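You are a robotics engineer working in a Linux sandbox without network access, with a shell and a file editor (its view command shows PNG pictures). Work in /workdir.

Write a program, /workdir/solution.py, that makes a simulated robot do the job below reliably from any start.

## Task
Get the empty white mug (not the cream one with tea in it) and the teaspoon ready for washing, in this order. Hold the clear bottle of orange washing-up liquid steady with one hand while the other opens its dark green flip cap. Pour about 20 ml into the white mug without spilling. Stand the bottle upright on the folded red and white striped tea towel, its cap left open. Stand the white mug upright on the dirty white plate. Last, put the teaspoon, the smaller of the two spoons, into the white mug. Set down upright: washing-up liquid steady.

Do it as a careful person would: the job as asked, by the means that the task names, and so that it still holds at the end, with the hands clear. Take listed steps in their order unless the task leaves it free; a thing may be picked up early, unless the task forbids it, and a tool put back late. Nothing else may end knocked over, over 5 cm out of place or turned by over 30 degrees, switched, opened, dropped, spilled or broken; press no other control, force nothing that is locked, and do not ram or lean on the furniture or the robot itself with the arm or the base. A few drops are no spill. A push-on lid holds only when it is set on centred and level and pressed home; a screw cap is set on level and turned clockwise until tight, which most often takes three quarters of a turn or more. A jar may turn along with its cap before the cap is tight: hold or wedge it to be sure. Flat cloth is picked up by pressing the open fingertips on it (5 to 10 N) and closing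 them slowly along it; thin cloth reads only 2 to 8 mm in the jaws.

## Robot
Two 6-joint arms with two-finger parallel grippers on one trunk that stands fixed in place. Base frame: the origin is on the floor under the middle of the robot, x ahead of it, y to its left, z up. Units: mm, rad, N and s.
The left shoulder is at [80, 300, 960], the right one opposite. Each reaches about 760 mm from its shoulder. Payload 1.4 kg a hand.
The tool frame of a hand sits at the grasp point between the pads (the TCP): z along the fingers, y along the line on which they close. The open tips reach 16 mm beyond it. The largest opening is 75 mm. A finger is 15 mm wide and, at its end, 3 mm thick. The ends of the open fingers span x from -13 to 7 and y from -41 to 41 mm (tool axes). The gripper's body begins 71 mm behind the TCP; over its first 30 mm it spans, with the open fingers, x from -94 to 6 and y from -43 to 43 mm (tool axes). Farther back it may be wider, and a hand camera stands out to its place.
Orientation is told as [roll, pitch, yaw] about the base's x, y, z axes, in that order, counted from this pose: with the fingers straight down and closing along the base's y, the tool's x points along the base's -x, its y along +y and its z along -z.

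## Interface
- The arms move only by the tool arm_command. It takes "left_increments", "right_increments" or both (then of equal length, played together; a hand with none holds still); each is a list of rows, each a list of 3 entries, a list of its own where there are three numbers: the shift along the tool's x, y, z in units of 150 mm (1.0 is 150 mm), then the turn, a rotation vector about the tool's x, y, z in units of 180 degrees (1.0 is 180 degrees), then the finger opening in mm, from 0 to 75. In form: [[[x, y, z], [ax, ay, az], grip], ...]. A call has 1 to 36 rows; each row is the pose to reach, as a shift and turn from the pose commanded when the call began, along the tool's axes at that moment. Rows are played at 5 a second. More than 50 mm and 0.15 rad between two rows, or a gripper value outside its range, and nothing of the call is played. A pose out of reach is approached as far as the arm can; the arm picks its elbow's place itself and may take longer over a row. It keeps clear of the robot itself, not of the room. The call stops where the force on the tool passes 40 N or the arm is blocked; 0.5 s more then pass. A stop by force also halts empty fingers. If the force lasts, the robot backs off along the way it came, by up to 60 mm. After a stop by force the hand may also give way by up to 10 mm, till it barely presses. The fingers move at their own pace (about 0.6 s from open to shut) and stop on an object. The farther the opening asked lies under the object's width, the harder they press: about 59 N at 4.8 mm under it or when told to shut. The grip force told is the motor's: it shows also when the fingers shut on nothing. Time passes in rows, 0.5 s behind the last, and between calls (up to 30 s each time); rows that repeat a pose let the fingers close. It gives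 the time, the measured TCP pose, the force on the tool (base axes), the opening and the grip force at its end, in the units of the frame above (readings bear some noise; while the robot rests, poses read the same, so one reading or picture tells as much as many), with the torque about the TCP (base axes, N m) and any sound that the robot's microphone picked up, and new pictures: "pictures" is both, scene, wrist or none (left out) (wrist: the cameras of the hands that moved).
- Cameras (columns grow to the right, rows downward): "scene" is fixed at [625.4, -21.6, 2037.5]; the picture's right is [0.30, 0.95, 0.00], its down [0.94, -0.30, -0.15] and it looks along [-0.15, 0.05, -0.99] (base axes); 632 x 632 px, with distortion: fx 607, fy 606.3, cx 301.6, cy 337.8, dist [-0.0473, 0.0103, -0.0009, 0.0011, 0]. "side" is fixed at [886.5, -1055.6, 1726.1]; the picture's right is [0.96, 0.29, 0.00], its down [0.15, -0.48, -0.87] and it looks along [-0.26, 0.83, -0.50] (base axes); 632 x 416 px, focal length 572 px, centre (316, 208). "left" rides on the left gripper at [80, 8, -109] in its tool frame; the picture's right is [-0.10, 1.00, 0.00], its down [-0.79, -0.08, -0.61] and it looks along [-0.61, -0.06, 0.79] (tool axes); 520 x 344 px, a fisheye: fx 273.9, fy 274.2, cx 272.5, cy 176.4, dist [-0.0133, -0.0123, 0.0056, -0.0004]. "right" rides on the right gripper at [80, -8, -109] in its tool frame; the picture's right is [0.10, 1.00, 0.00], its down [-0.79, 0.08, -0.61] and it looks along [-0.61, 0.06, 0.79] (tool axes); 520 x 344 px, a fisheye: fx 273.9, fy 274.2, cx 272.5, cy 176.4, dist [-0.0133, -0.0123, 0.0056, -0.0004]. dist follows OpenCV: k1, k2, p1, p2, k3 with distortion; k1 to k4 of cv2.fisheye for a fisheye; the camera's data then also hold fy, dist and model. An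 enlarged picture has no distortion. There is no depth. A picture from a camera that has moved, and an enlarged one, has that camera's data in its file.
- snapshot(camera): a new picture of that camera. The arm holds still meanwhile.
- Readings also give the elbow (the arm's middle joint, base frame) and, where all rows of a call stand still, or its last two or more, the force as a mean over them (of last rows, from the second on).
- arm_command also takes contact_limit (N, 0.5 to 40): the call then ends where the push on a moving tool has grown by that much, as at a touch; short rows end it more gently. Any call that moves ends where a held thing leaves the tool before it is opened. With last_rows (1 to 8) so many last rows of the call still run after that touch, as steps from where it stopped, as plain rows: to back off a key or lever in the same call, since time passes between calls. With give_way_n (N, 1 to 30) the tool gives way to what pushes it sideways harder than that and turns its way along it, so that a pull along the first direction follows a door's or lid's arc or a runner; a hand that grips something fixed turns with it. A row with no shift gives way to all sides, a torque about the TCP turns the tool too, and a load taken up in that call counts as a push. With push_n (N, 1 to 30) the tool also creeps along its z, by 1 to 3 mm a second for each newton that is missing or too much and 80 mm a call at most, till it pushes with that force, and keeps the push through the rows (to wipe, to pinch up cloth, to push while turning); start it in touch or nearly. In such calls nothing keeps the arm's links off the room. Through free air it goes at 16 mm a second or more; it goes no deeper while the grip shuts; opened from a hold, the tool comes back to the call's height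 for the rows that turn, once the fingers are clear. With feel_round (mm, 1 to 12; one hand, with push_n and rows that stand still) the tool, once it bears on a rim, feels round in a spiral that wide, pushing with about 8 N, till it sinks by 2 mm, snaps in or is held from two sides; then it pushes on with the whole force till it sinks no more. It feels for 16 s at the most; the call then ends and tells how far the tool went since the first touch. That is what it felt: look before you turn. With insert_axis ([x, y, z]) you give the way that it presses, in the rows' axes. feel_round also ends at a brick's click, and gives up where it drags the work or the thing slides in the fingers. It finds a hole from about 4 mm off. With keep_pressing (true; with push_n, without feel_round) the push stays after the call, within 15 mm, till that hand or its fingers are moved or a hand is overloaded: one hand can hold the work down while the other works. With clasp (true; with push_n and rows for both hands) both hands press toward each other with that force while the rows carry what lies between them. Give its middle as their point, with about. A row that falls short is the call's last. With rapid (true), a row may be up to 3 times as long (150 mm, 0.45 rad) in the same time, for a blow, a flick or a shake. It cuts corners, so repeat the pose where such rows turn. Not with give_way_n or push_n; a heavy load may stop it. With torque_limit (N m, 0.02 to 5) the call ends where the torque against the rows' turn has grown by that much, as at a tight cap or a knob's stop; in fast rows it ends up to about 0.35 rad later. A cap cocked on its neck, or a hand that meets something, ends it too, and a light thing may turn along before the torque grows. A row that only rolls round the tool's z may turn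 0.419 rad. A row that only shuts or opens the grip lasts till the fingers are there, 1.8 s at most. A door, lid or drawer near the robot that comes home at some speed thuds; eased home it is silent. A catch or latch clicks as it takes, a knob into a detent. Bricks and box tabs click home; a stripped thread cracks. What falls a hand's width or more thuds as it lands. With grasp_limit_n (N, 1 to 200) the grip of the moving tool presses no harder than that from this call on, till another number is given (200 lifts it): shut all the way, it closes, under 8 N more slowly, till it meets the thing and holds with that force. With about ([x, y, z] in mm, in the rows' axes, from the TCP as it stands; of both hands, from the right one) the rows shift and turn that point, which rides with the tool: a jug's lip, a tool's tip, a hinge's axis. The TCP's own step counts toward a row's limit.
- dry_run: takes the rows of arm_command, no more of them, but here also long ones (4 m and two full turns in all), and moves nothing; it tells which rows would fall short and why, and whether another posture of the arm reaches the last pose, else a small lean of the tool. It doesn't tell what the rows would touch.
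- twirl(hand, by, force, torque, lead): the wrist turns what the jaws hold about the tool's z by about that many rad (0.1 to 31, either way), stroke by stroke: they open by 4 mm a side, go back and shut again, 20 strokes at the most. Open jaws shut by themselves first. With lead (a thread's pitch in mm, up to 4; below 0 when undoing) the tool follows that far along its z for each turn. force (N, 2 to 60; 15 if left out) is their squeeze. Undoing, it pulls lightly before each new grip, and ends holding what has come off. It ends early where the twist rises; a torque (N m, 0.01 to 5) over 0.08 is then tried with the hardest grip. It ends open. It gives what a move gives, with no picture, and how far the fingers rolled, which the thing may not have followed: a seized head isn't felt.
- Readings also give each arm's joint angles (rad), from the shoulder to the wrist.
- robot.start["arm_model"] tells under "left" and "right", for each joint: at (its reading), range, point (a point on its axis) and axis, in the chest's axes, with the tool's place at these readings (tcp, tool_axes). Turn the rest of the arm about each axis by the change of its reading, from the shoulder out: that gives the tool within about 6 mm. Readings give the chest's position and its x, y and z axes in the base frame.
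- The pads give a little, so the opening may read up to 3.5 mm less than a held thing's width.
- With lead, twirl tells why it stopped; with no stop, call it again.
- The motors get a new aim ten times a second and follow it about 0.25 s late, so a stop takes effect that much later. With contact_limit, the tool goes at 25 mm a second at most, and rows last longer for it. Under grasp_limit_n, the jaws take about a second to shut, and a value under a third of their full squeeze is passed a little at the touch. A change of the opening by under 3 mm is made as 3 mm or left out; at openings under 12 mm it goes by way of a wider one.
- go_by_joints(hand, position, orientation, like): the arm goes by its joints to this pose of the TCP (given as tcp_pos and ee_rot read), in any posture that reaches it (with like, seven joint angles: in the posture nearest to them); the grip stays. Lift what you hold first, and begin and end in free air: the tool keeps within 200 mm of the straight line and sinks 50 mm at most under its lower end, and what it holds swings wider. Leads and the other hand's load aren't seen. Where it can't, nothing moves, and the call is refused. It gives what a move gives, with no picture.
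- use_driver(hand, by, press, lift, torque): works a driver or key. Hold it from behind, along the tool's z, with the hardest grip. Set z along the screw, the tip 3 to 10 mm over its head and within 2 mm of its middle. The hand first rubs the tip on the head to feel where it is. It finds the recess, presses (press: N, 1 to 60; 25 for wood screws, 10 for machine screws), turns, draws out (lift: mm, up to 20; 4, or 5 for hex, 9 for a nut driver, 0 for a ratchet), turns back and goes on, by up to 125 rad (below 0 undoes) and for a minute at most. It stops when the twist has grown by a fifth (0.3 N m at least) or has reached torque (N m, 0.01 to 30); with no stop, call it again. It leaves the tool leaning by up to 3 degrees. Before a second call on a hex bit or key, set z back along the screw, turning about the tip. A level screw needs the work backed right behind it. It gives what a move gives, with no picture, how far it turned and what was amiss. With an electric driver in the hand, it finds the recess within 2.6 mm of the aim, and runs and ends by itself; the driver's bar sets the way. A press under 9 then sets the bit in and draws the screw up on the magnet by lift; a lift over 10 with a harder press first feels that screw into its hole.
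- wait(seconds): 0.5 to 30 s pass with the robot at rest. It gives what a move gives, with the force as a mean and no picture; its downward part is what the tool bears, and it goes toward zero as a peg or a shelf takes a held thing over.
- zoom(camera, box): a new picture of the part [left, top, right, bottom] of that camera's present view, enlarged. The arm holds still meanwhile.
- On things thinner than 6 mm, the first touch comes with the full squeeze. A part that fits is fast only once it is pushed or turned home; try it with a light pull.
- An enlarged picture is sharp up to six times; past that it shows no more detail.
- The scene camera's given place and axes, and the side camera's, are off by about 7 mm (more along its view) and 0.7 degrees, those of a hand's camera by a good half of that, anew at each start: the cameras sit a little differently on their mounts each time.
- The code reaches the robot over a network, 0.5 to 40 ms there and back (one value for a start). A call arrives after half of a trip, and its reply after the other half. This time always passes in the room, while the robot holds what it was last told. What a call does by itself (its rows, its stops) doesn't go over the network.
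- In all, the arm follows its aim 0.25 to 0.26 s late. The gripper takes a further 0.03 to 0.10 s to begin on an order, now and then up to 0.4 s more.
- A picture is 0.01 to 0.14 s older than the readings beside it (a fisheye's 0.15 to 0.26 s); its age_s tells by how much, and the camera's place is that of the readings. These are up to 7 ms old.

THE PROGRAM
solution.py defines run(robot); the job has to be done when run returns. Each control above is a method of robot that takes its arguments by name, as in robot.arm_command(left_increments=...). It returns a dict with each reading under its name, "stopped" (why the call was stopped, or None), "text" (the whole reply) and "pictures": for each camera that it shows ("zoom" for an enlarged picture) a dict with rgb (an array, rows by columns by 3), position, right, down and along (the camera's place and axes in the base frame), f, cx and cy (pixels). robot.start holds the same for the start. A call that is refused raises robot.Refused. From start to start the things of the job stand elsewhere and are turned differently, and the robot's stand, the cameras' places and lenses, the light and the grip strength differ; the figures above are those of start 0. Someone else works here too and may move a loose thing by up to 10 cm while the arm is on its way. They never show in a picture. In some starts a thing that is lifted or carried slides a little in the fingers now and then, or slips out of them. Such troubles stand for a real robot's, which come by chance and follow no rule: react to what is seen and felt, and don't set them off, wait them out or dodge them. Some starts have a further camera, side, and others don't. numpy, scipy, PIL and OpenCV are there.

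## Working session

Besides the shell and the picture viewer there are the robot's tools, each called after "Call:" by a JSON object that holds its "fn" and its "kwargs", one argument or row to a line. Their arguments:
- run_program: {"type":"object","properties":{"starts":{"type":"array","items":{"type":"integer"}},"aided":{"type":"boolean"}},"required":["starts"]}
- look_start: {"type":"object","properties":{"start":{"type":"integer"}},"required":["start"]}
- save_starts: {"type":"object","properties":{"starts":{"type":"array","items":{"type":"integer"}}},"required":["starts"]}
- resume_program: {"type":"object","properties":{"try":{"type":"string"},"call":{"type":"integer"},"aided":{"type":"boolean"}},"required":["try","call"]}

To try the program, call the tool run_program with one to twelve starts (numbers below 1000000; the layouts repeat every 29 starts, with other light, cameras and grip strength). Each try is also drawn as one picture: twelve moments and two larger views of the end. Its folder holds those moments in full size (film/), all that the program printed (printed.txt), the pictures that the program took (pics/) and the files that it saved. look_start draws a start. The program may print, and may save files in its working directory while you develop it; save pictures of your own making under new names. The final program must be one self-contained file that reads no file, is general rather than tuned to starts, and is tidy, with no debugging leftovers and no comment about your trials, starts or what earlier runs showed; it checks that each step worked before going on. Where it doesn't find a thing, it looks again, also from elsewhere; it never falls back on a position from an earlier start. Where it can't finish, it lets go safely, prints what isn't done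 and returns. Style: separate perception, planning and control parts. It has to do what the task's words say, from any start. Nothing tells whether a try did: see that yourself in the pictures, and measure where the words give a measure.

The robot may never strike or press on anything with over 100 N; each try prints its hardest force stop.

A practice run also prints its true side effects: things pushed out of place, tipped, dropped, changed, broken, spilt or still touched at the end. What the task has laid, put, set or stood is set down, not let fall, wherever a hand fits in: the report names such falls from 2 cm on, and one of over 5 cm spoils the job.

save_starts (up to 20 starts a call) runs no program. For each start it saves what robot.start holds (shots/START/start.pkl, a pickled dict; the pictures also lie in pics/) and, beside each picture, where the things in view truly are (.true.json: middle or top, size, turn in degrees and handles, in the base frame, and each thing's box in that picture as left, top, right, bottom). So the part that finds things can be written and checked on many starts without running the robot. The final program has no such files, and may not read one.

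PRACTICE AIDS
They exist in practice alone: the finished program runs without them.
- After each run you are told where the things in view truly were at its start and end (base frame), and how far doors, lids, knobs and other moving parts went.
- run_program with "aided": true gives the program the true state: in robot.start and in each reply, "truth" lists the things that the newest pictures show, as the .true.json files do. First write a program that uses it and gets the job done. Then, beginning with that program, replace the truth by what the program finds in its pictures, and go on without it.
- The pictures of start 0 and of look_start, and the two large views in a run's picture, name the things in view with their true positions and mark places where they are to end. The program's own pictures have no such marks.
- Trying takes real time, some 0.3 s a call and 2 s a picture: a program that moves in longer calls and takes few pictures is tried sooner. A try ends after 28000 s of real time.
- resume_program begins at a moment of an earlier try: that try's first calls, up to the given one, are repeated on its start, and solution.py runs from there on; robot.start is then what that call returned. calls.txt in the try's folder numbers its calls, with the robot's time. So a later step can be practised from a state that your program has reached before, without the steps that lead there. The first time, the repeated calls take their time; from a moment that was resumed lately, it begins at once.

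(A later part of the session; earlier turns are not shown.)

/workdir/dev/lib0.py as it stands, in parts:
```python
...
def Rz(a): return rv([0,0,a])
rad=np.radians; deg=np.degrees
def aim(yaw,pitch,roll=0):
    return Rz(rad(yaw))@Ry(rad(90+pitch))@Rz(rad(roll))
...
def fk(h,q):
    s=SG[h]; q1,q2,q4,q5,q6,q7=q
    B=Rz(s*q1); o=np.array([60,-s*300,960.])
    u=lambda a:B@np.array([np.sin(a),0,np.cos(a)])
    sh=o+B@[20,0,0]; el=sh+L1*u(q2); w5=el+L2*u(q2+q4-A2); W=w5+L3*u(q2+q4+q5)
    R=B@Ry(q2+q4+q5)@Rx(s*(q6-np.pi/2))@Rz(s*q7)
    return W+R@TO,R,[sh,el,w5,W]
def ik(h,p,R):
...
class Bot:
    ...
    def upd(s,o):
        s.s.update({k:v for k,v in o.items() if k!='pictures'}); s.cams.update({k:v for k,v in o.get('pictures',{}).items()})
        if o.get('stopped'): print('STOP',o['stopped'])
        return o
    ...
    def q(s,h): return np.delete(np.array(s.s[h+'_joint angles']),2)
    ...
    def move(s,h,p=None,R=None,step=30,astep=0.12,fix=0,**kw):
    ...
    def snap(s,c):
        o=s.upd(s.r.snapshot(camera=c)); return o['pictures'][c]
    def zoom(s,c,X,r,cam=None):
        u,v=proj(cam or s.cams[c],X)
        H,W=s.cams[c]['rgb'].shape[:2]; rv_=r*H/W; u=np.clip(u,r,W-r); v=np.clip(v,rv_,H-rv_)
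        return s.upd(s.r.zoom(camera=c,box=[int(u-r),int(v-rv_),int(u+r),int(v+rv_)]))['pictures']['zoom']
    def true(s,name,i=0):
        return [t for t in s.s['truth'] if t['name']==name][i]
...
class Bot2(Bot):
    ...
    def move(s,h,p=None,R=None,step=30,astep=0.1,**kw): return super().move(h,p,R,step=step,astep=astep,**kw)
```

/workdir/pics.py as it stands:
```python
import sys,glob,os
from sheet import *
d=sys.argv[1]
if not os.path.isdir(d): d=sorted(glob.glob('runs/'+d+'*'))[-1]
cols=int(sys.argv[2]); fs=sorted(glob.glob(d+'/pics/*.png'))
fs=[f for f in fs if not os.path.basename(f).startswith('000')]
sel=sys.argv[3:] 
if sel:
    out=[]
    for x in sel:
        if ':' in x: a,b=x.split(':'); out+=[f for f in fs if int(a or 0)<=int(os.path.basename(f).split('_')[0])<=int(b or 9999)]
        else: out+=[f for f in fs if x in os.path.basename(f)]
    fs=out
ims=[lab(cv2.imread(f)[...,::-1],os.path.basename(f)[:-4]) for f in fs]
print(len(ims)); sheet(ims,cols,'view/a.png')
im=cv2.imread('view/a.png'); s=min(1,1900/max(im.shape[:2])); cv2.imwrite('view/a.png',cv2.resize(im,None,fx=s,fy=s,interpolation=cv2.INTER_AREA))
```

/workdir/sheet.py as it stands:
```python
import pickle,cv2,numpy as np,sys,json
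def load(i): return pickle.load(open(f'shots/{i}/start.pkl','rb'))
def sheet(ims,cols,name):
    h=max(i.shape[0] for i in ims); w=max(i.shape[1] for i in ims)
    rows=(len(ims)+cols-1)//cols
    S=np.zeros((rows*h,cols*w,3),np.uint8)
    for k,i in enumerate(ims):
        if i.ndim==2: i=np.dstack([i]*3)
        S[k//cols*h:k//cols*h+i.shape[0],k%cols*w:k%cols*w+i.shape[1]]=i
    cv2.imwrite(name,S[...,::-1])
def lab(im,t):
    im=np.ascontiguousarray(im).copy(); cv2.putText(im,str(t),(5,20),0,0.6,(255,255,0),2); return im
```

```bash
cd /workdir; grep -v "^{" runs/014_start14/printed.txt; tail -5 runs/014_start14/calls.txt; python3 pics.py 014 0:40
```

```text
47.2 left -> [ 463.98  -40.05 1137.37] err [ 2.92  0.05 -2.67] [ 0.09  1.72 -0.06] F [5.4, -2.2, 1.1] op 59.8 0.0
48.0 left -> [ 463.98  -40.05 1137.37] err [ 0.42  0.55 -1.87] [ 0.02  0.86 -0.04] F [5.4, -2.4, 2.6] op 59.8 0.0
   lid 41.3 [467.0, -44.0, 1007.0] 1 -97.0 [-1.0, -0.2, 4.7] [475.6, -36.2, 1031.4] [-0.02, 0.14, -0.06] [5.4, -2.4, 2.6]
48.7 left -> [ 483.81  -42.65 1137.37] err [-3.11 -0.65 -0.17] [ 0.01  0.22 -0.12] F [-5.5, 1.0, -2.6] op 59.8 0.1
   lid 41.3 [467.0, -44.0, 1007.0] 1 -97.0 [-1.1, -1.1, 3.8] [475.5, -36.1, 1031.4] [-0.01, 0.07, 0.04] [-5.5, 1.0, -2.6]
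49.5 left -> [ 493.72  -43.95 1137.37] err [-0.22 -0.15 -0.77] [-0.05  0.07 -0.01] F [-4.3, 2.8, -2.3] op 59.8 0.1
   lid 44.5 [467.0, -44.0, 1007.0] 1 -97.0 [-0.4, -1.5, 4.6] [475.6, -36.1, 1031.4] [-0.03, -0.02, 0.02] [-4.3, 2.8, -2.3]
50.3 left -> [ 503.64  -45.26 1137.37] err [-2.34 -1.24  1.83] [-0.18 -0.09 -0.36] F [-9.2, 2.6, -3.7] op 59.8 0.1
   lid 63.4 [467.0, -44.0, 1007.0] 1 -97.0 [-0.7, -0.2, 4.3] [475.7, -36.2, 1031.4] [-0.04, -0.05, 0.04] [-9.2, 2.6, -3.7]
51.1 left -> [ 513.55  -46.56 1137.37] err [-1.45 -1.04  1.63] [-0.36 -0.27 -0.59] F [-6.6, 2.1, -2.7] op 59.8 0.2
   lid 97.7 [467.0, -44.0, 1007.0] 1 -97.0 [-1.6, -0.2, 4.1] [475.6, -36.1, 1031.4] [-0.03, -0.06, -0.02] [-6.6, 2.1, -2.7]
51.9 left -> [ 523.47  -47.86 1137.37] err [ 1.43  0.16 -3.47] [0.33 0.35 0.45] F [-6.7, 2.3, -3.5] op 59.8 0.0
   lid 142.6 [467.0, -44.0, 1007.0] 1 -97.0 [-0.2, -0.4, 4.6] [475.6, -36.1, 1031.4] [-0.09, 0.02, -0.04] [-6.7, 2.3, -3.5]
52.6 left -> [ 533.38  -49.16 1137.37] err [1.32 1.76 0.23] [0.05 0.12 0.22] F [-10.3, 3.5, -4.1] op 59.8 0.0
   lid 143.4 [467.0, -44.0, 1007.0] 1 -97.0 [-1.5, -0.8, 5.1] [475.6, -36.1, 1031.4] [-0.02, -0.11, 0.07] [-10.3, 3.5, -4.1]
53.6 left -> [ 517.6    -0.42 1157.6 ] err [ 1.6  -0.08 -1.9 ] [ 0.3  -0.15  0.28] F [7.2, -3.6, 3.8] op 59.8 0.1
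56.8 left -> [ 330.  330. 1200.] err [ 1.  -0.8  5. ] [ 0.78  0.43 -0.03] F [-0.5, 0.6, -4.6] op 59.8 0.1
57.7 right -> [ 475.5  -36.  1071.4] err [  1.2  -1.1 -36.5] [-2.6   6.24 -1.18] F [-1.4, -0.5, -7.6] op 44.6 56.5
   qc-qm [ -2.75 -54.98 -17.68 -72.55 -26.81  21.75]
58.6 right -> [ 476.7  -37.1 1074.9] err [  1.3  -2.4 -32.6] [-2.84  5.53 -1.57] F [-1.2, 0.7, -9.7] op 44.6 56.6
59.6 right -> [ 476.7  -37.1 1074.9] err [  5.5  -1.5 -15.9] [-1.78  1.63 -1.82] F [-0.1, -0.6, -6.0] op 44.6 55.9
60.3 right -> [ 476.7  -37.1 1074.9] err [ 3.2 -1.  -2.9] [-0.61  0.13 -1.23] F [3.7, 0.3, -2.7] op 44.6 56.6
   qc-qm [ -4.55 -46.61  -4.62 -85.24 -53.11  22.3 ]
62.0 right -> [ 520.   60. 1090.] err [ -4.3   1.3 -17.6] [-1.11  2.88  1.18] F [-7.4, -5.9, -4.9] op 44.6 56.5
62.9 right -> [ 520.   60. 1090.] err [ 0.   0.4 -8.4] [-0.78  0.97  0.36] F [-2.9, -2.9, -5.7] op 44.6 56.4
63.6 right -> [ 520.   60. 1090.] err [ 1.2 -0.5 -6.6] [-0.41  0.85 -0.28] F [2.1, 0.8, -5.4] op 44.6 56.4
   qc-qm [   1.42  -68.92   -8.88 -114.16  -16.21   14.22]
   lid 147.0 [508.0, 55.0, 1057.0] 0 -129.0 [2.1, 0.8, -5.4] [521.2, 59.5, 1083.4] [0.03, -0.06, -0.01] [0.4, -0.4, -2.7]
83 62.0 s arm_command
84 62.9 s arm_command
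85 63.6 s arm_command
86 63.6 s snapshot
87 63.6 s snapshotTraceback (most recent call last):
  File "/workdir/pics.py", line 5, in <module>
    cols=int(sys.argv[2]); fs=sorted(glob.glob(d+'/pics/*.png'))
ValueError: invalid literal for int() with base 10: '0:40'
```

View /workdir/view/a.png

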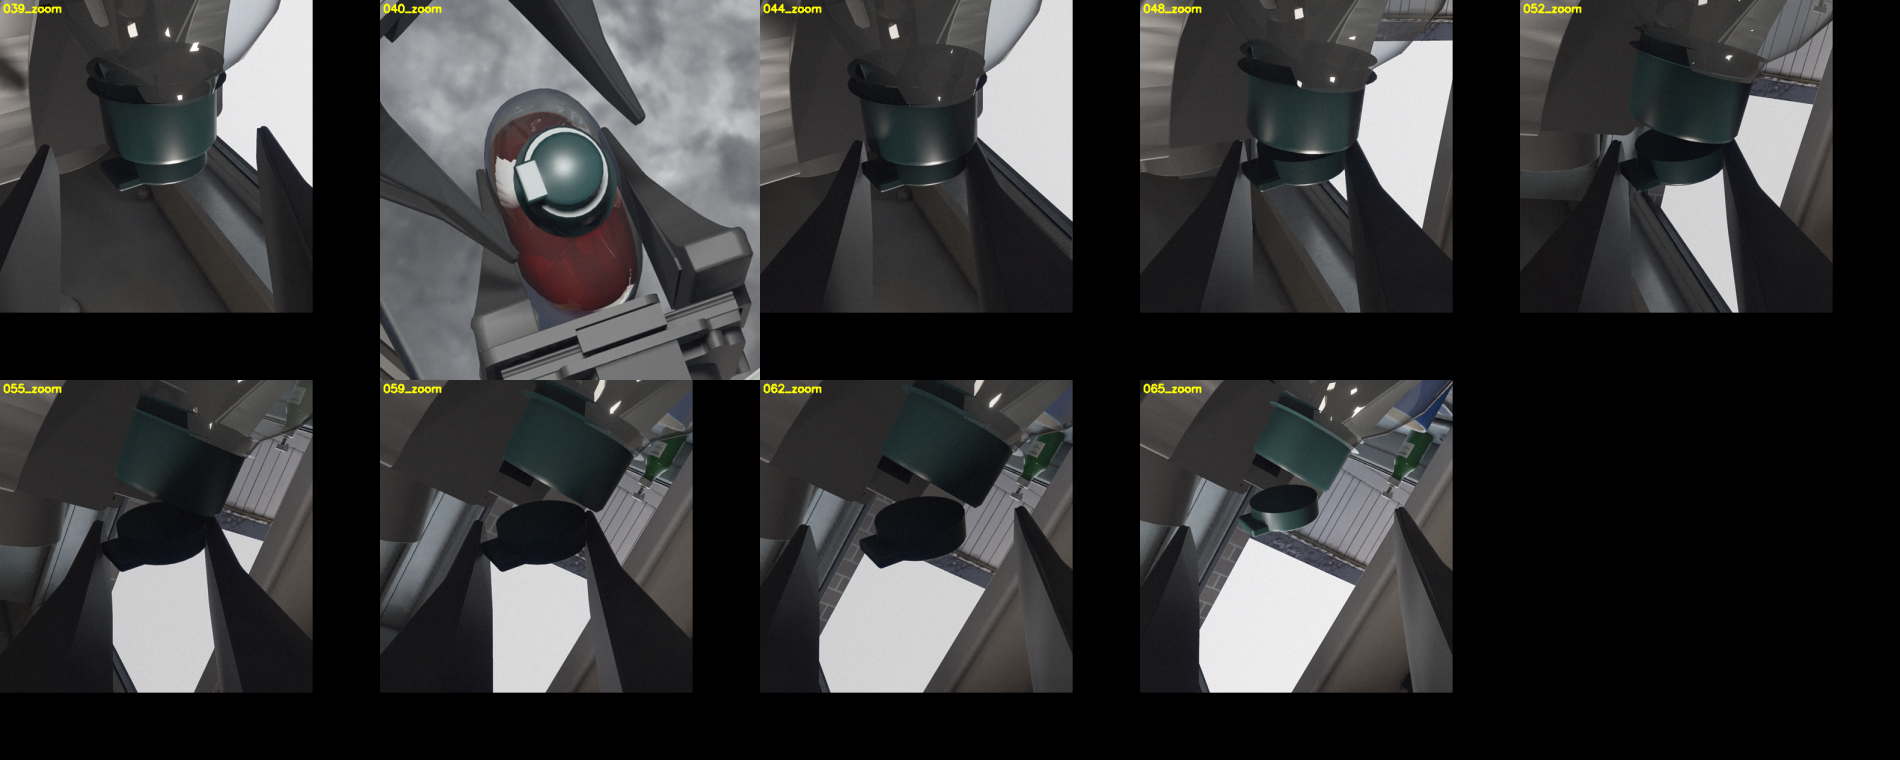

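```bash
cd /workdir; cat pics.py sheet.py; python3 pics.py 014 5 0:40
```

```text
import sys,glob,os
from sheet import *
d=sys.argv[1]
if not os.path.isdir(d): d=sorted(glob.glob('runs/'+d+'*'))[-1]
cols=int(sys.argv[2]); fs=sorted(glob.glob(d+'/pics/*.png'))
fs=[f for f in fs if not os.path.basename(f).startswith('000')]
sel=sys.argv[3:] 
if sel:
    out=[]
    for x in sel:
        if ':' in x: a,b=x.split(':'); out+=[f for f in fs if int(a or 0)<=int(os.path.basename(f).split('_')[0])<=int(b or 9999)]
        else: out+=[f for f in fs if x in os.path.basename(f)]
    fs=out
ims=[lab(cv2.imread(f)[...,::-1],os.path.basename(f)[:-4]) for f in fs]
print(len(ims)); sheet(ims,cols,'view/a.png')
im=cv2.imread('view/a.png'); s=min(1,1900/max(im.shape[:2])); cv2.imwrite('view/a.png',cv2.resize(im,None,fx=s,fy=s,interpolation=cv2.INTER_AREA))
import pickle,cv2,numpy as np,sys,json
def load(i): return pickle.load(open(f'shots/{i}/start.pkl','rb'))
def sheet(ims,cols,name):
    h=max(i.shape[0] for i in ims); w=max(i.shape[1] for i in ims)
    rows=(len(ims)+cols-1)//cols
    S=np.zeros((rows*h,cols*w,3),np.uint8)
    for k,i in enumerate(ims):
        if i.ndim==2: i=np.dstack([i]*3)
        S[k//cols*h:k//cols*h+i.shape[0],k%cols*w:k%cols*w+i.shape[1]]=i
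    cv2.imwrite(name,S[...,::-1])
def lab(im,t):
    im=np.ascontiguousarray(im).copy(); cv2.putText(im,str(t),(5,20),0,0.6,(255,255,0),2); return im
0Traceback (most recent call last):
  File "/workdir/pics.py", line 15, in <module>
    print(len(ims)); sheet(ims,cols,'view/a.png')
                     ~~~~~^^^^^^^^^^^^^^^^^^^^^^^
  File "/workdir/sheet.py", line 4, in sheet
    h=max(i.shape[0] for i in ims); w=max(i.shape[1] for i in ims)
ValueError: max() iterable argument is empty
```

View /workdir/view/a.png

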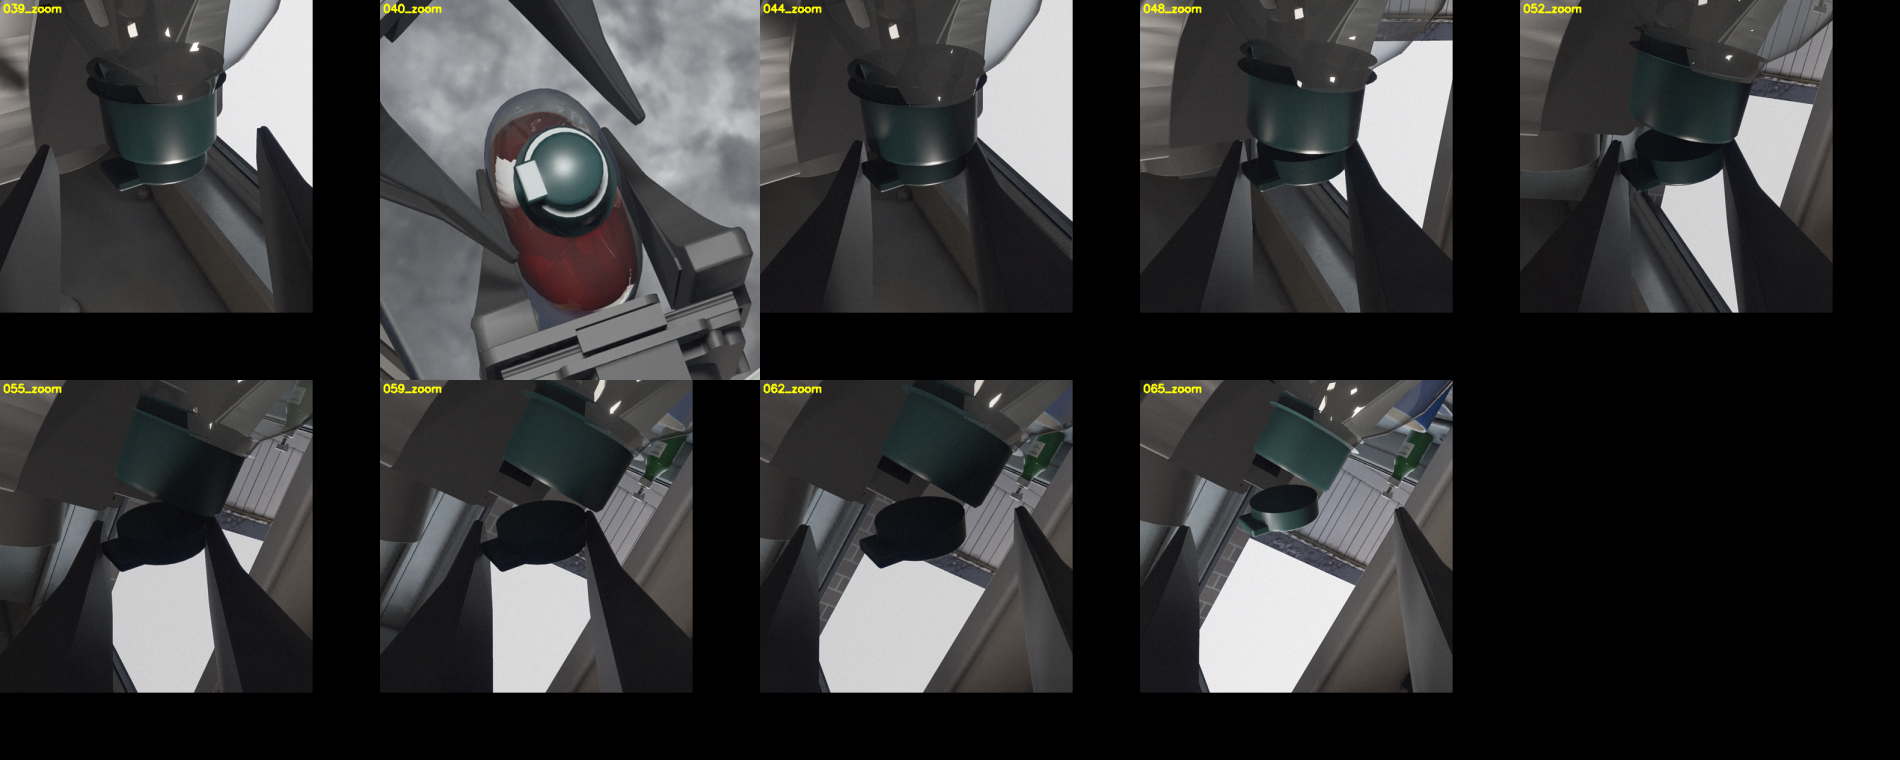

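```bash
cd /workdir; python3 pics.py 014 4 zoom scene right
```

```text
11
```

View /workdir/view/a.png

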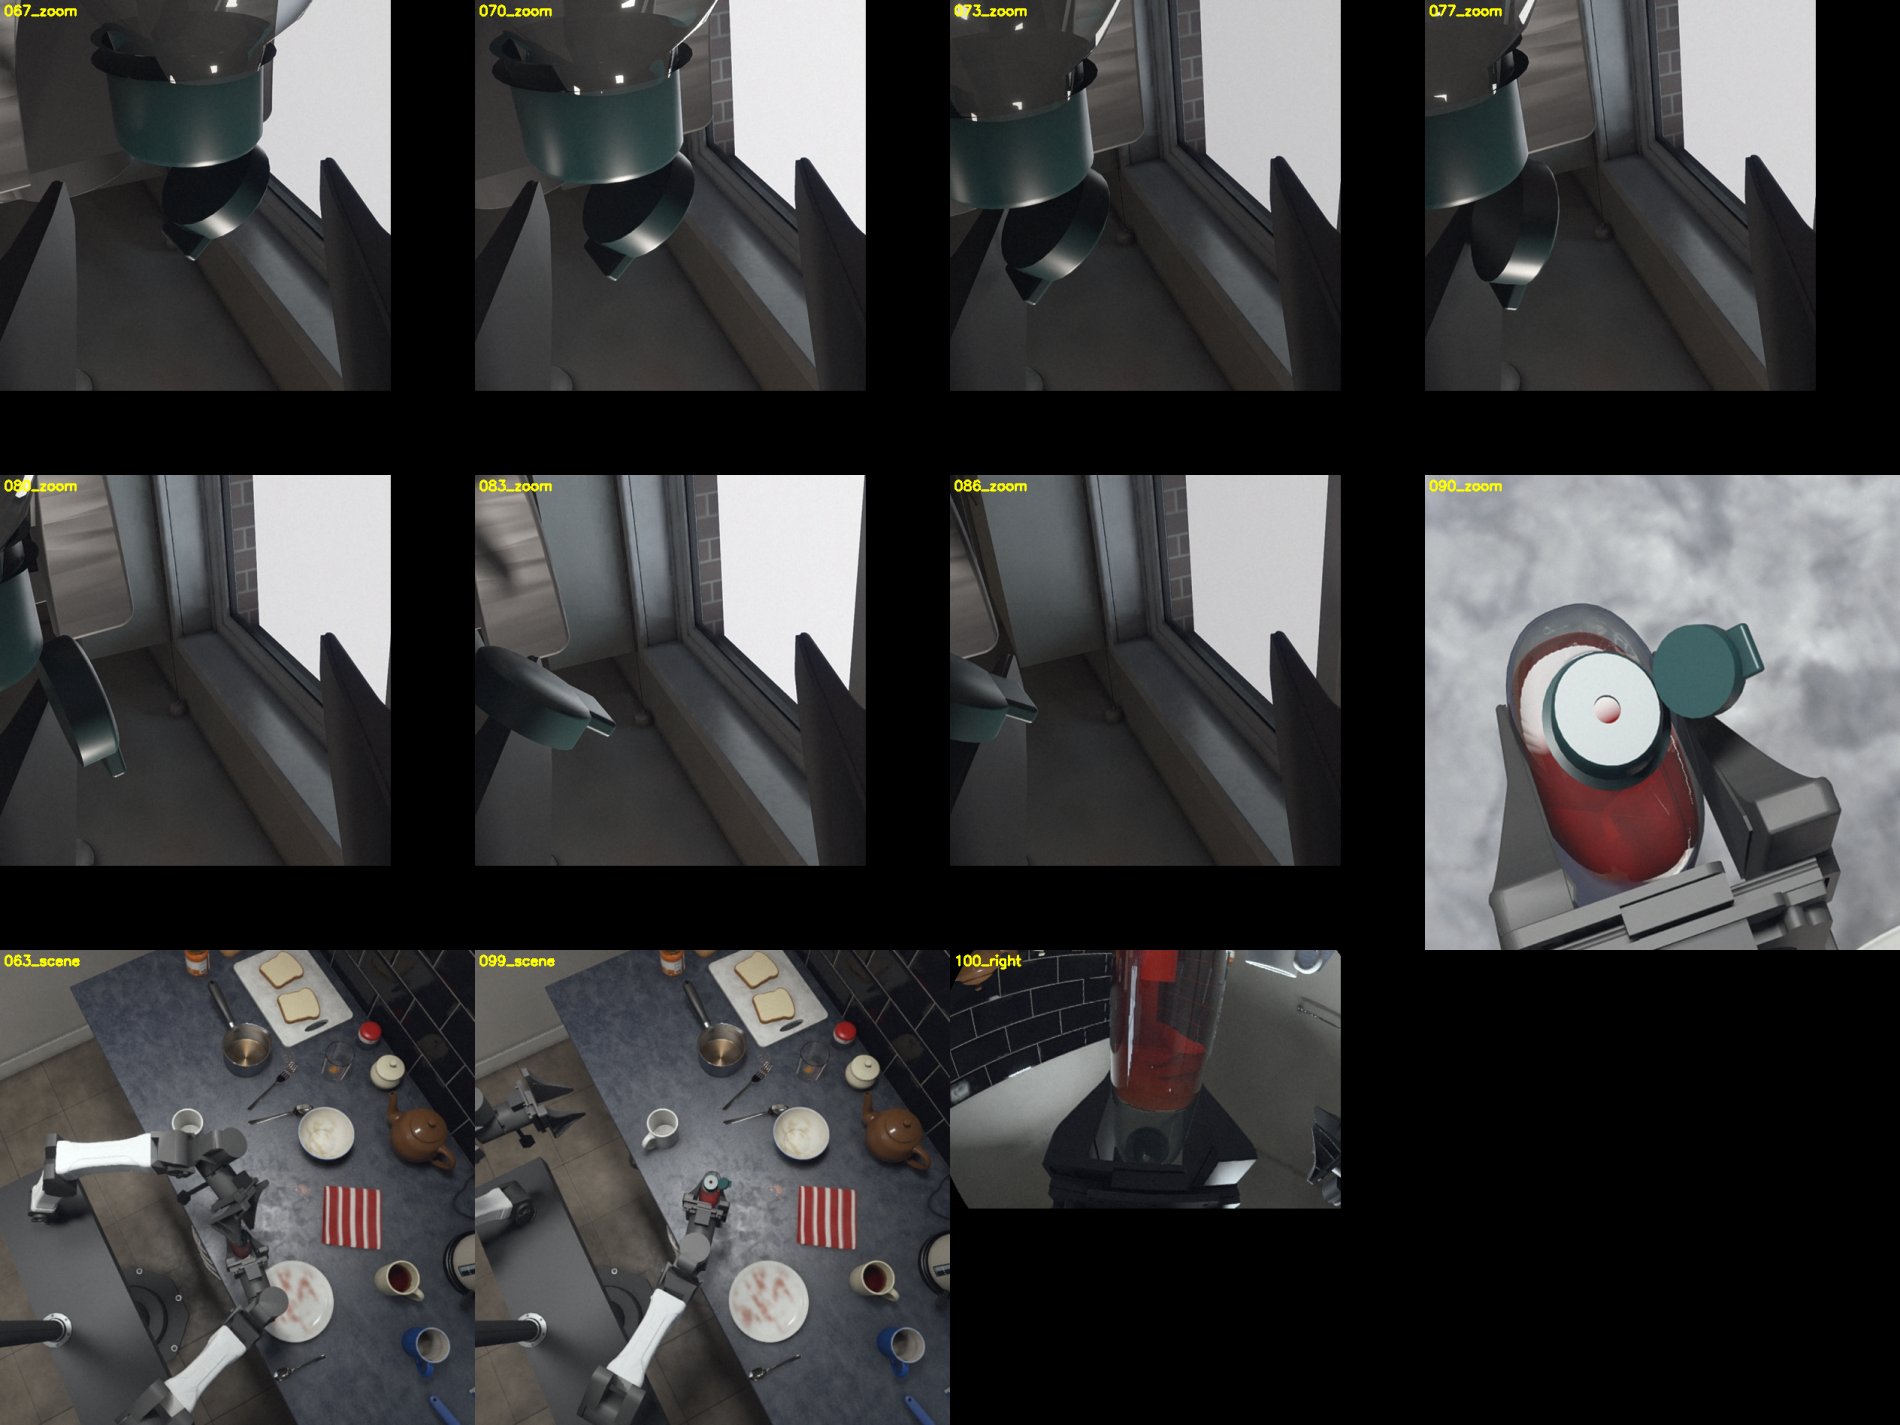

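```bash
cd /workdir; cat > dev/e6.py <<'E'
def run(robot):
    b=Bot2(robot); b.grip['right']=0; b.grip['left']=60
    h='right'; up=np.array([0,0,1.])
    b.bias[h]=np.array([0,-69,-9,-114,-16,14])*1e-3
    b.cmd[h]=fk(h,b.q(h)+np.array([1.42,-68.92,-8.88,-114.16,-16.21,14.22])*1e-3)[:2]
    b.snap('right'); b.snap('scene'); b.snap('side')
    t=b.true('washing-up liquid bottle'); p,R=b.pose(h)
    mouth=R.T@(np.array(t['centre'])+[0,0,107]-p); print(mouth)
    mug=np.array([503,299.5,1000.])
    def show():
        b.zoom('side',mug,50); b.zoom('scene',mug,50); b.snap('right')
        t=b.true('washing-up liquid bottle'); print('   ',b.s['t'],t,b.s['right_force'],b.s['right_wrist_torque'],'qc-qm',(ik(h,*b.cmd[h])[0]-b.q(h))*1000)
        print('   ',b.true('mug'),b.s.get('sound'))
    def pose(a,dz=25):
        R=aim(30,3,-a); return mug+up*dz-R[:,0]*(8)*-0-R@mouth+Rz(rad(30))@[0,-12,0],R
    b.move(h,[540,190,1090],aim(30,3),fix=1); show()
    b.move(h,*pose(45,90),fix=1); show()
    for a,dz in ((60,65),(70,50),(75,45),(80,40),(85,35),(90,30),(95,28),(100,25)):
        o=b.move(h,*pose(a,dz)); print(o['text'][-300:]); show()
    for i in range(3):
        b.upd(robot.wait(seconds=1.0)); show()
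    b.move(h,*pose(60,65)); show()
    b.move(h,[540,190,1090],aim(30,3),fix=1); show()
E
cat dev/lib0.py dev/e6.py > solution.py
```

```text
(no output)
```

Call:
{"fn": "resume_program", "kwargs": {
  "try": "014_start14",
  "call": 85,
  "aided": true
}}

```text
start 14: the program ran to its end; ended at 87 s after 66 calls; force stops 0; side effects: spilled 21 ml or g; washing up liquid is still touched; something was spilt; picture: runs/015_start14/film.png
truly, at the start (base frame, mm): washing-up liquid bottle middle [520.0, -44.0, 1007.0], turned -134.0 degrees; flip lid middle [519.0, -43.0, 1118.0], turned to -0.0 degrees (shut 0.0, open 150.0); mug middle [485.0, 294.0, 947.0], turned -163.0 degrees; folded tea towel middle [777.0, -106.0, 908.0], turned -33.0 degrees; side plate middle [530.0, -220.0, 910.0], turned -90.0 degrees; teaspoon middle [467.0, -366.0, 907.0], turned 173.0 degrees; cutlery drawer middle [609.0, 50.0, 754.0], slid to 0.0 (shut 0.0, open 400.0); food cupboard door middle [424.0, -451.0, 503.0], turned to 0.0 degrees (shut 0.0, open 100.0)
truly, at the end (base frame, mm): washing-up liquid bottle middle [515.0, 185.0, 1068.0], turned -148.0 degrees; flip lid middle [530.0, 162.0, 1180.0], turned to 147.0 degrees (shut 0.0, open 150.0); mug middle [483.0, 297.0, 947.0], turned -168.0 degrees; folded tea towel middle [777.0, -106.0, 908.0], turned -33.0 degrees; side plate middle [530.0, -220.0, 910.0], turned -90.0 degrees; teaspoon middle [467.0, -366.0, 907.0], turned 173.0 degrees; spoon middle [755.0, 235.0, 909.0], turned -16.0 degrees; cereal bowl middle [815.0, 115.0, 934.0], turned -90.0 degrees; fork middle [775.0, 325.0, 911.0], turned 18.0 degrees; cutlery drawer middle [609.0, 50.0, 754.0], slid to 0.0 (shut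 0.0, open 400.0); milk pan middle [760.0, 520.0, 949.0], turned 90.0 degrees
truly, parts that move: flip lid turns from 0 (shut) to 150 (open) degrees: -0 at the start, -0 to 147 on the way, 147 at the end; cutlery drawer slides from 0 (shut) to 400 (open) mm: 0 at the start, 0 to 0 on the way, 0 at the end; food cupboard door turns from 0 (shut) to 100 (open) degrees: 0 at the start, 0 to 0 on the way, 0 at the end
quid bottle', 'centre': [563.0, 203.0, 1051.0], 'size': [82.0, 46.0, 214.0], 'yaw': -147.0, 'tilt': 100, 'foot_top_z': [1009.0, 1094.0]} [-5.0, -7.0, -3.9] [0.07, 0.05, 0.06] qc-qm [  12.61  -74.28   51.49 -128.32   -3.25  -36.51]
    {'name': 'mug', 'centre': [485.0, 294.0, 947.0], 'size': [116.0, 78.0, 95.0], 'yaw': -163.0, 'tilt': 0, 'foot_top_z': [900.0, 995.0], 'handles': [[434.0, 278.0, 955.0]]} None
    79.7 {'name': 'washing-up liquid bottle', 'centre': [563.0, 203.0, 1052.0], 'size': [82.0, 46.0, 214.0], 'yaw': -147.0, 'tilt': 100, 'foot_top_z': [1009.0, 1094.0]} [-3.9, -7.0, -4.1] [0.11, 0.09, 0.06] qc-qm [  12.61  -74.28   51.49 -128.32   -3.25  -36.51]
    {'name': 'mug', 'centre': [485.0, 294.0, 947.0], 'size': [116.0, 78.0, 95.0], 'yaw': -163.0, 'tilt': 0, 'foot_top_z': [900.0, 995.0], 'handles': [[434.0, 278.0, 955.0]]} None
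    81.3 {'name': 'washing-up liquid bottle', 'centre': [563.0, 203.0, 1052.0], 'size': [82.0, 46.0, 214.0], 'yaw': -147.0, 'tilt': 100, 'foot_top_z': [1009.0, 1095.0]} [-4.9, -7.3, -3.4] [0.09, 0.07, 0.04] qc-qm [  12.61  -74.28   51.49 -128.32   -3.25  -34.51]
    {'name': 'mug', 'centre': [485.0, 294.0, 947.0], 'size': [116.0, 78.0, 95.0], 'yaw': -163.0, 'tilt': 0, 'foot_top_z': [900.0, 995.0], 'handles': [[434.0, 278.0, 955.0]]} None
83.5 right -> [ 558.85  234.01 1030.63] err [ 2.25  2.69 -2.13] [ 0.84 -0.2  -0.  ] F [3.7, 5.7, -3.6] op 44.6 56.3
    83.5 {'name': 'washing-up liquid bottle', 'centre': [556.0, 214.0, 1012.0], 'size': [82.0, 46.0, 214.0], 'yaw': -146.0, 'tilt': 59, 'foot_top_z': [937.0, 1088.0]} [3.7, 5.7, -3.6] [0.08, 0.11, -0.04] qc-qm [   6.2  -119.77  102.78 -125.61  -12.54  -31.64]
    {'name': 'mug', 'centre': [483.0, 297.0, 947.0], 'size': [116.0, 78.0, 95.0], 'yaw': -168.0, 'tilt': 0, 'foot_top_z': [900.0, 995.0], 'handles': [[430.0, 286.0, 955.0]]} None
86.3 right -> [ 540.  190. 1090.] err [-3.9 -5.1 -7.3] [-2.11 -0.4   0.25] F [8.1, 11.0, -0.7] op 44.0 53.8
87.0 right -> [ 540.  190. 1090.] err [-3.5 -3.2  2.3] [-0.73 -0.31  0.1 ] F [-5.1, -5.5, -5.8] op 44.0 53.8
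    87.0 {'name': 'washing-up liquid bottle', 'centre': [515.0, 185.0, 1068.0], 'size': [82.0, 46.0, 214.0], 'yaw': -148.0, 'tilt': 0, 'foot_top_z': [961.0, 1175.0]} [-5.1, -5.5, -5.8] [0.0, -0.08, -0.02] qc-qm [  6.91 -52.4    3.88 -91.09  -7.04   2.38]
    {'name': 'mug', 'centre': [483.0, 297.0, 947.0], 'size': [116.0, 78.0, 95.0], 'yaw': -168.0, 'tilt': 0, 'foot_top_z': [900.0, 995.0], 'handles': [[430.0, 286.0, 955.0]]} None
```

```bash
cd /workdir; grep -v "'mug'" runs/015_start14/printed.txt | sed "s/'name': 'washing-up liquid bottle', //; s/'size': [^]]*], //" | cut -c1-260 | grep -v "^[a-z_ ]*:" ; python3 - <<'E'
import glob,cv2
from sheet import *
fs=sorted(glob.glob('runs/015_start14/pics/*zoom.png'))
S=[f for f in fs if cv2.imread(f).shape[0]==416]; T=[f for f in fs if cv2.imread(f).shape[0]==632]
sheet([lab(cv2.resize(cv2.imread(f)[...,::-1],None,fx=.6,fy=.6,interpolation=cv2.INTER_AREA),f[-12:-4]) for f in S],5,'view/a.png')
sheet([lab(cv2.resize(cv2.imread(f)[...,::-1],None,fx=.6,fy=.6,interpolation=cv2.INTER_AREA),f[-12:-4]) for f in T],5,'view/b.png')
E
```

```text
[-79.66   7.31 -17.4 ]
65.2 right -> [ 540.  190. 1090.] err [ 1.   1.2 11.5] [ 1.9  -0.64  0.33] F [-10.1, -13.5, -7.9] op 44.6 56.8
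66.0 right -> [ 540.  190. 1090.] err [ 1.4 -0.3  7.6] [ 0.64 -0.55  0.02] F [0.9, 1.1, -2.5] op 44.6 56.7
    66.0 {'centre': [526.0, 189.0, 1070.0], 'yaw': -149.0, 'tilt': 2, 'foot_top_z': [961.0, 1178.0]} [0.9, 1.1, -2.5] [0.09, -0.04, 0.0] qc-qm [  8.66 -57.76  22.94 -99.66  -1.87   0.6 ]
68.2 right -> [ 552.48  243.2  1038.  ] err [ 4.72  1.3  -2.3 ] [ 1.93  1.01 -0.49] F [4.1, 5.2, -5.0] op 44.6 57.2
68.9 right -> [ 552.48  243.2  1038.  ] err [ 0.82  0.   -5.3 ] [ 1.15  0.4  -0.01] F [8.1, 11.1, -4.8] op 44.6 56.7
    68.9 {'centre': [548.0, 221.0, 997.0], 'yaw': -147.0, 'tilt': 44, 'foot_top_z': [903.0, 1091.0]} [8.1, 11.1, -4.8] [0.14, 0.1, -0.05] qc-qm [  13.27 -117.99   75.26 -129.7    -5.2   -40.32]
70.1 right -> [ 558.85  234.01 1030.63] err [-0.05 -0.11 -1.13] [0.83 0.3  0.37] F [12.5, 16.9, -3.4] op 44.6 57.3
6
right joints allow a turn about the tool's z of: [2.967, -0.873]
    70.1 {'centre': [555.0, 211.0, 1012.0], 'yaw': -146.0, 'tilt': 59, 'foot_top_z': [936.0, 1088.0]} [12.5, 16.9, -3.4] [0.13, 0.22, 0.06] qc-qm [   6.9  -109.78   67.   -125.13   -5.92  -46.78]
71.2 right -> [ 561.8   230.27 1028.74] err [ 0.1  -1.57 -1.04] [ 0.5  -0.03 -0.29] F [6.0, 8.8, -2.5] op 44.6 56.4
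right joints allow a turn about the tool's z of: [3.142, -0.698]
    71.2 {'centre': [558.0, 204.0, 1016.0], 'yaw': -147.0, 'tilt': 69, 'foot_top_z': [955.0, 1077.0]} [6.0, 8.8, -2.5] [0.17, 0.24, 0.0] qc-qm [   9.68  -87.55   50.6  -110.07   -1.84  -46.45]
72.2 right -> [ 562.85  229.16 1030.55] err [-0.95  0.54 -0.55] [-0.17  0.13  0.49] F [-9.4, -12.9, -5.3] op 44.6 56.4
right joints allow a turn about the tool's z of: [3.316, -0.698]
    72.2 {'centre': [559.0, 204.0, 1022.0], 'yaw': -146.0, 'tilt': 74, 'foot_top_z': [969.0, 1074.0]} [-9.4, -12.9, -5.3] [0.36, 0.1, -0.04] qc-qm [  9.05 -85.49  34.39 -97.86  -3.91 -43.98]
73.0 right -> [ 563.61  228.58 1032.46] err [-0.71 -0.58  4.64] [ 0.26 -0.27 -0.25] F [-3.0, -5.1, -3.2] op 44.6 56.4
right joints allow a turn about the tool's z of: [3.316, -0.524]
    73.0 {'centre': [561.0, 201.0, 1031.0], 'yaw': -147.0, 'tilt': 79, 'foot_top_z': [987.0, 1075.0]} [-3.0, -5.1, -3.2] [0.15, 0.22, 0.05] qc-qm [   6.84  -80.66   35.72 -117.18   -0.93  -42.06]
73.8 right -> [ 564.06  228.53 1034.43] err [-0.86 -0.33  7.17] [ 0.65 -0.34  0.01] F [-4.5, -7.0, -3.1] op 44.6 56.4
right joints allow a turn about the tool's z of: [3.491, -0.524]
    73.8 {'centre': [561.0, 201.0, 1038.0], 'yaw': -147.0, 'tilt': 84, 'foot_top_z': [1003.0, 1074.0]} [-4.5, -7.0, -3.1] [0.24, 0.16, -0.01] qc-qm [   7.07  -74.36   52.07 -112.75  -11.15  -45.74]
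74.7 right -> [ 564.21  229.   1036.39] err [-2.01  0.4   9.01] [ 0.45 -0.44  0.09] F [-8.2, -12.9, -4.6] op 44.6 56.3
right joints allow a turn about the tool's z of: [3.491, -0.349]
    74.7 {'centre': [562.0, 201.0, 1045.0], 'yaw': -147.0, 'tilt': 89, 'foot_top_z': [1019.0, 1071.0]} [-8.2, -12.9, -4.6] [0.33, 0.04, -0.03] qc-qm [   6.72  -64.21   36.88 -107.59   -4.8   -43.06]
75.6 right -> [ 564.05  229.99 1041.29] err [ 0.95 -0.99 -1.69] [-0.83  0.19  0.  ] F [1.8, 2.6, -4.3] op 44.6 56.2
right joints allow a turn about the tool's z of: [3.665, -0.349]
    75.6 {'centre': [563.0, 202.0, 1042.0], 'yaw': -147.0, 'tilt': 95, 'foot_top_z': [1006.0, 1077.0]} [1.8, 2.6, -4.3] [0.16, 0.0, -0.05] qc-qm [   6.79  -68.78   34.57 -108.27   -3.73  -38.13]
76.5 right -> [ 563.59  231.5  1045.09] err [-0.79  0.9   1.71] [-0.12 -0.22 -0.07] F [-10.6, -15.1, -4.0] op 44.6 57.0
right joints allow a turn about the tool's z of: [3.665, -0.175]
    76.5 {'centre': [563.0, 203.0, 1051.0], 'yaw': -147.0, 'tilt': 100, 'foot_top_z': [1008.0, 1094.0]} [-10.6, -15.1, -4.0] [0.19, 0.03, 0.02] qc-qm [  12.61  -74.28   51.49 -128.32   -3.25  -36.51]
    78.1 {'centre': [563.0, 203.0, 1051.0], 'yaw': -147.0, 'tilt': 100, 'foot_top_z': [1009.0, 1094.0]} [-5.0, -7.0, -3.9] [0.07, 0.05, 0.06] qc-qm [  12.61  -74.28   51.49 -128.32   -3.25  -36.51]
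    79.7 {'centre': [563.0, 203.0, 1052.0], 'yaw': -147.0, 'tilt': 100, 'foot_top_z': [1009.0, 1094.0]} [-3.9, -7.0, -4.1] [0.11, 0.09, 0.06] qc-qm [  12.61  -74.28   51.49 -128.32   -3.25  -36.51]
    81.3 {'centre': [563.0, 203.0, 1052.0], 'yaw': -147.0, 'tilt': 100, 'foot_top_z': [1009.0, 1095.0]} [-4.9, -7.3, -3.4] [0.09, 0.07, 0.04] qc-qm [  12.61  -74.28   51.49 -128.32   -3.25  -34.51]
83.5 right -> [ 558.85  234.01 1030.63] err [ 2.25  2.69 -2.13] [ 0.84 -0.2  -0.  ] F [3.7, 5.7, -3.6] op 44.6 56.3
    83.5 {'centre': [556.0, 214.0, 1012.0], 'yaw': -146.0, 'tilt': 59, 'foot_top_z': [937.0, 1088.0]} [3.7, 5.7, -3.6] [0.08, 0.11, -0.04] qc-qm [   6.2  -119.77  102.78 -125.61  -12.54  -31.64]
86.3 right -> [ 540.  190. 1090.] err [-3.9 -5.1 -7.3] [-2.11 -0.4   0.25] F [8.1, 11.0, -0.7] op 44.0 53.8
87.0 right -> [ 540.  190. 1090.] err [-3.5 -3.2  2.3] [-0.73 -0.31  0.1 ] F [-5.1, -5.5, -5.8] op 44.0 53.8
    87.0 {'centre': [515.0, 185.0, 1068.0], 'yaw': -148.0, 'tilt': 0, 'foot_top_z': [961.0, 1175.0]} [-5.1, -5.5, -5.8] [0.0, -0.08, -0.02] qc-qm [  6.91 -52.4    3.88 -91.09  -7.04   2.38]
```

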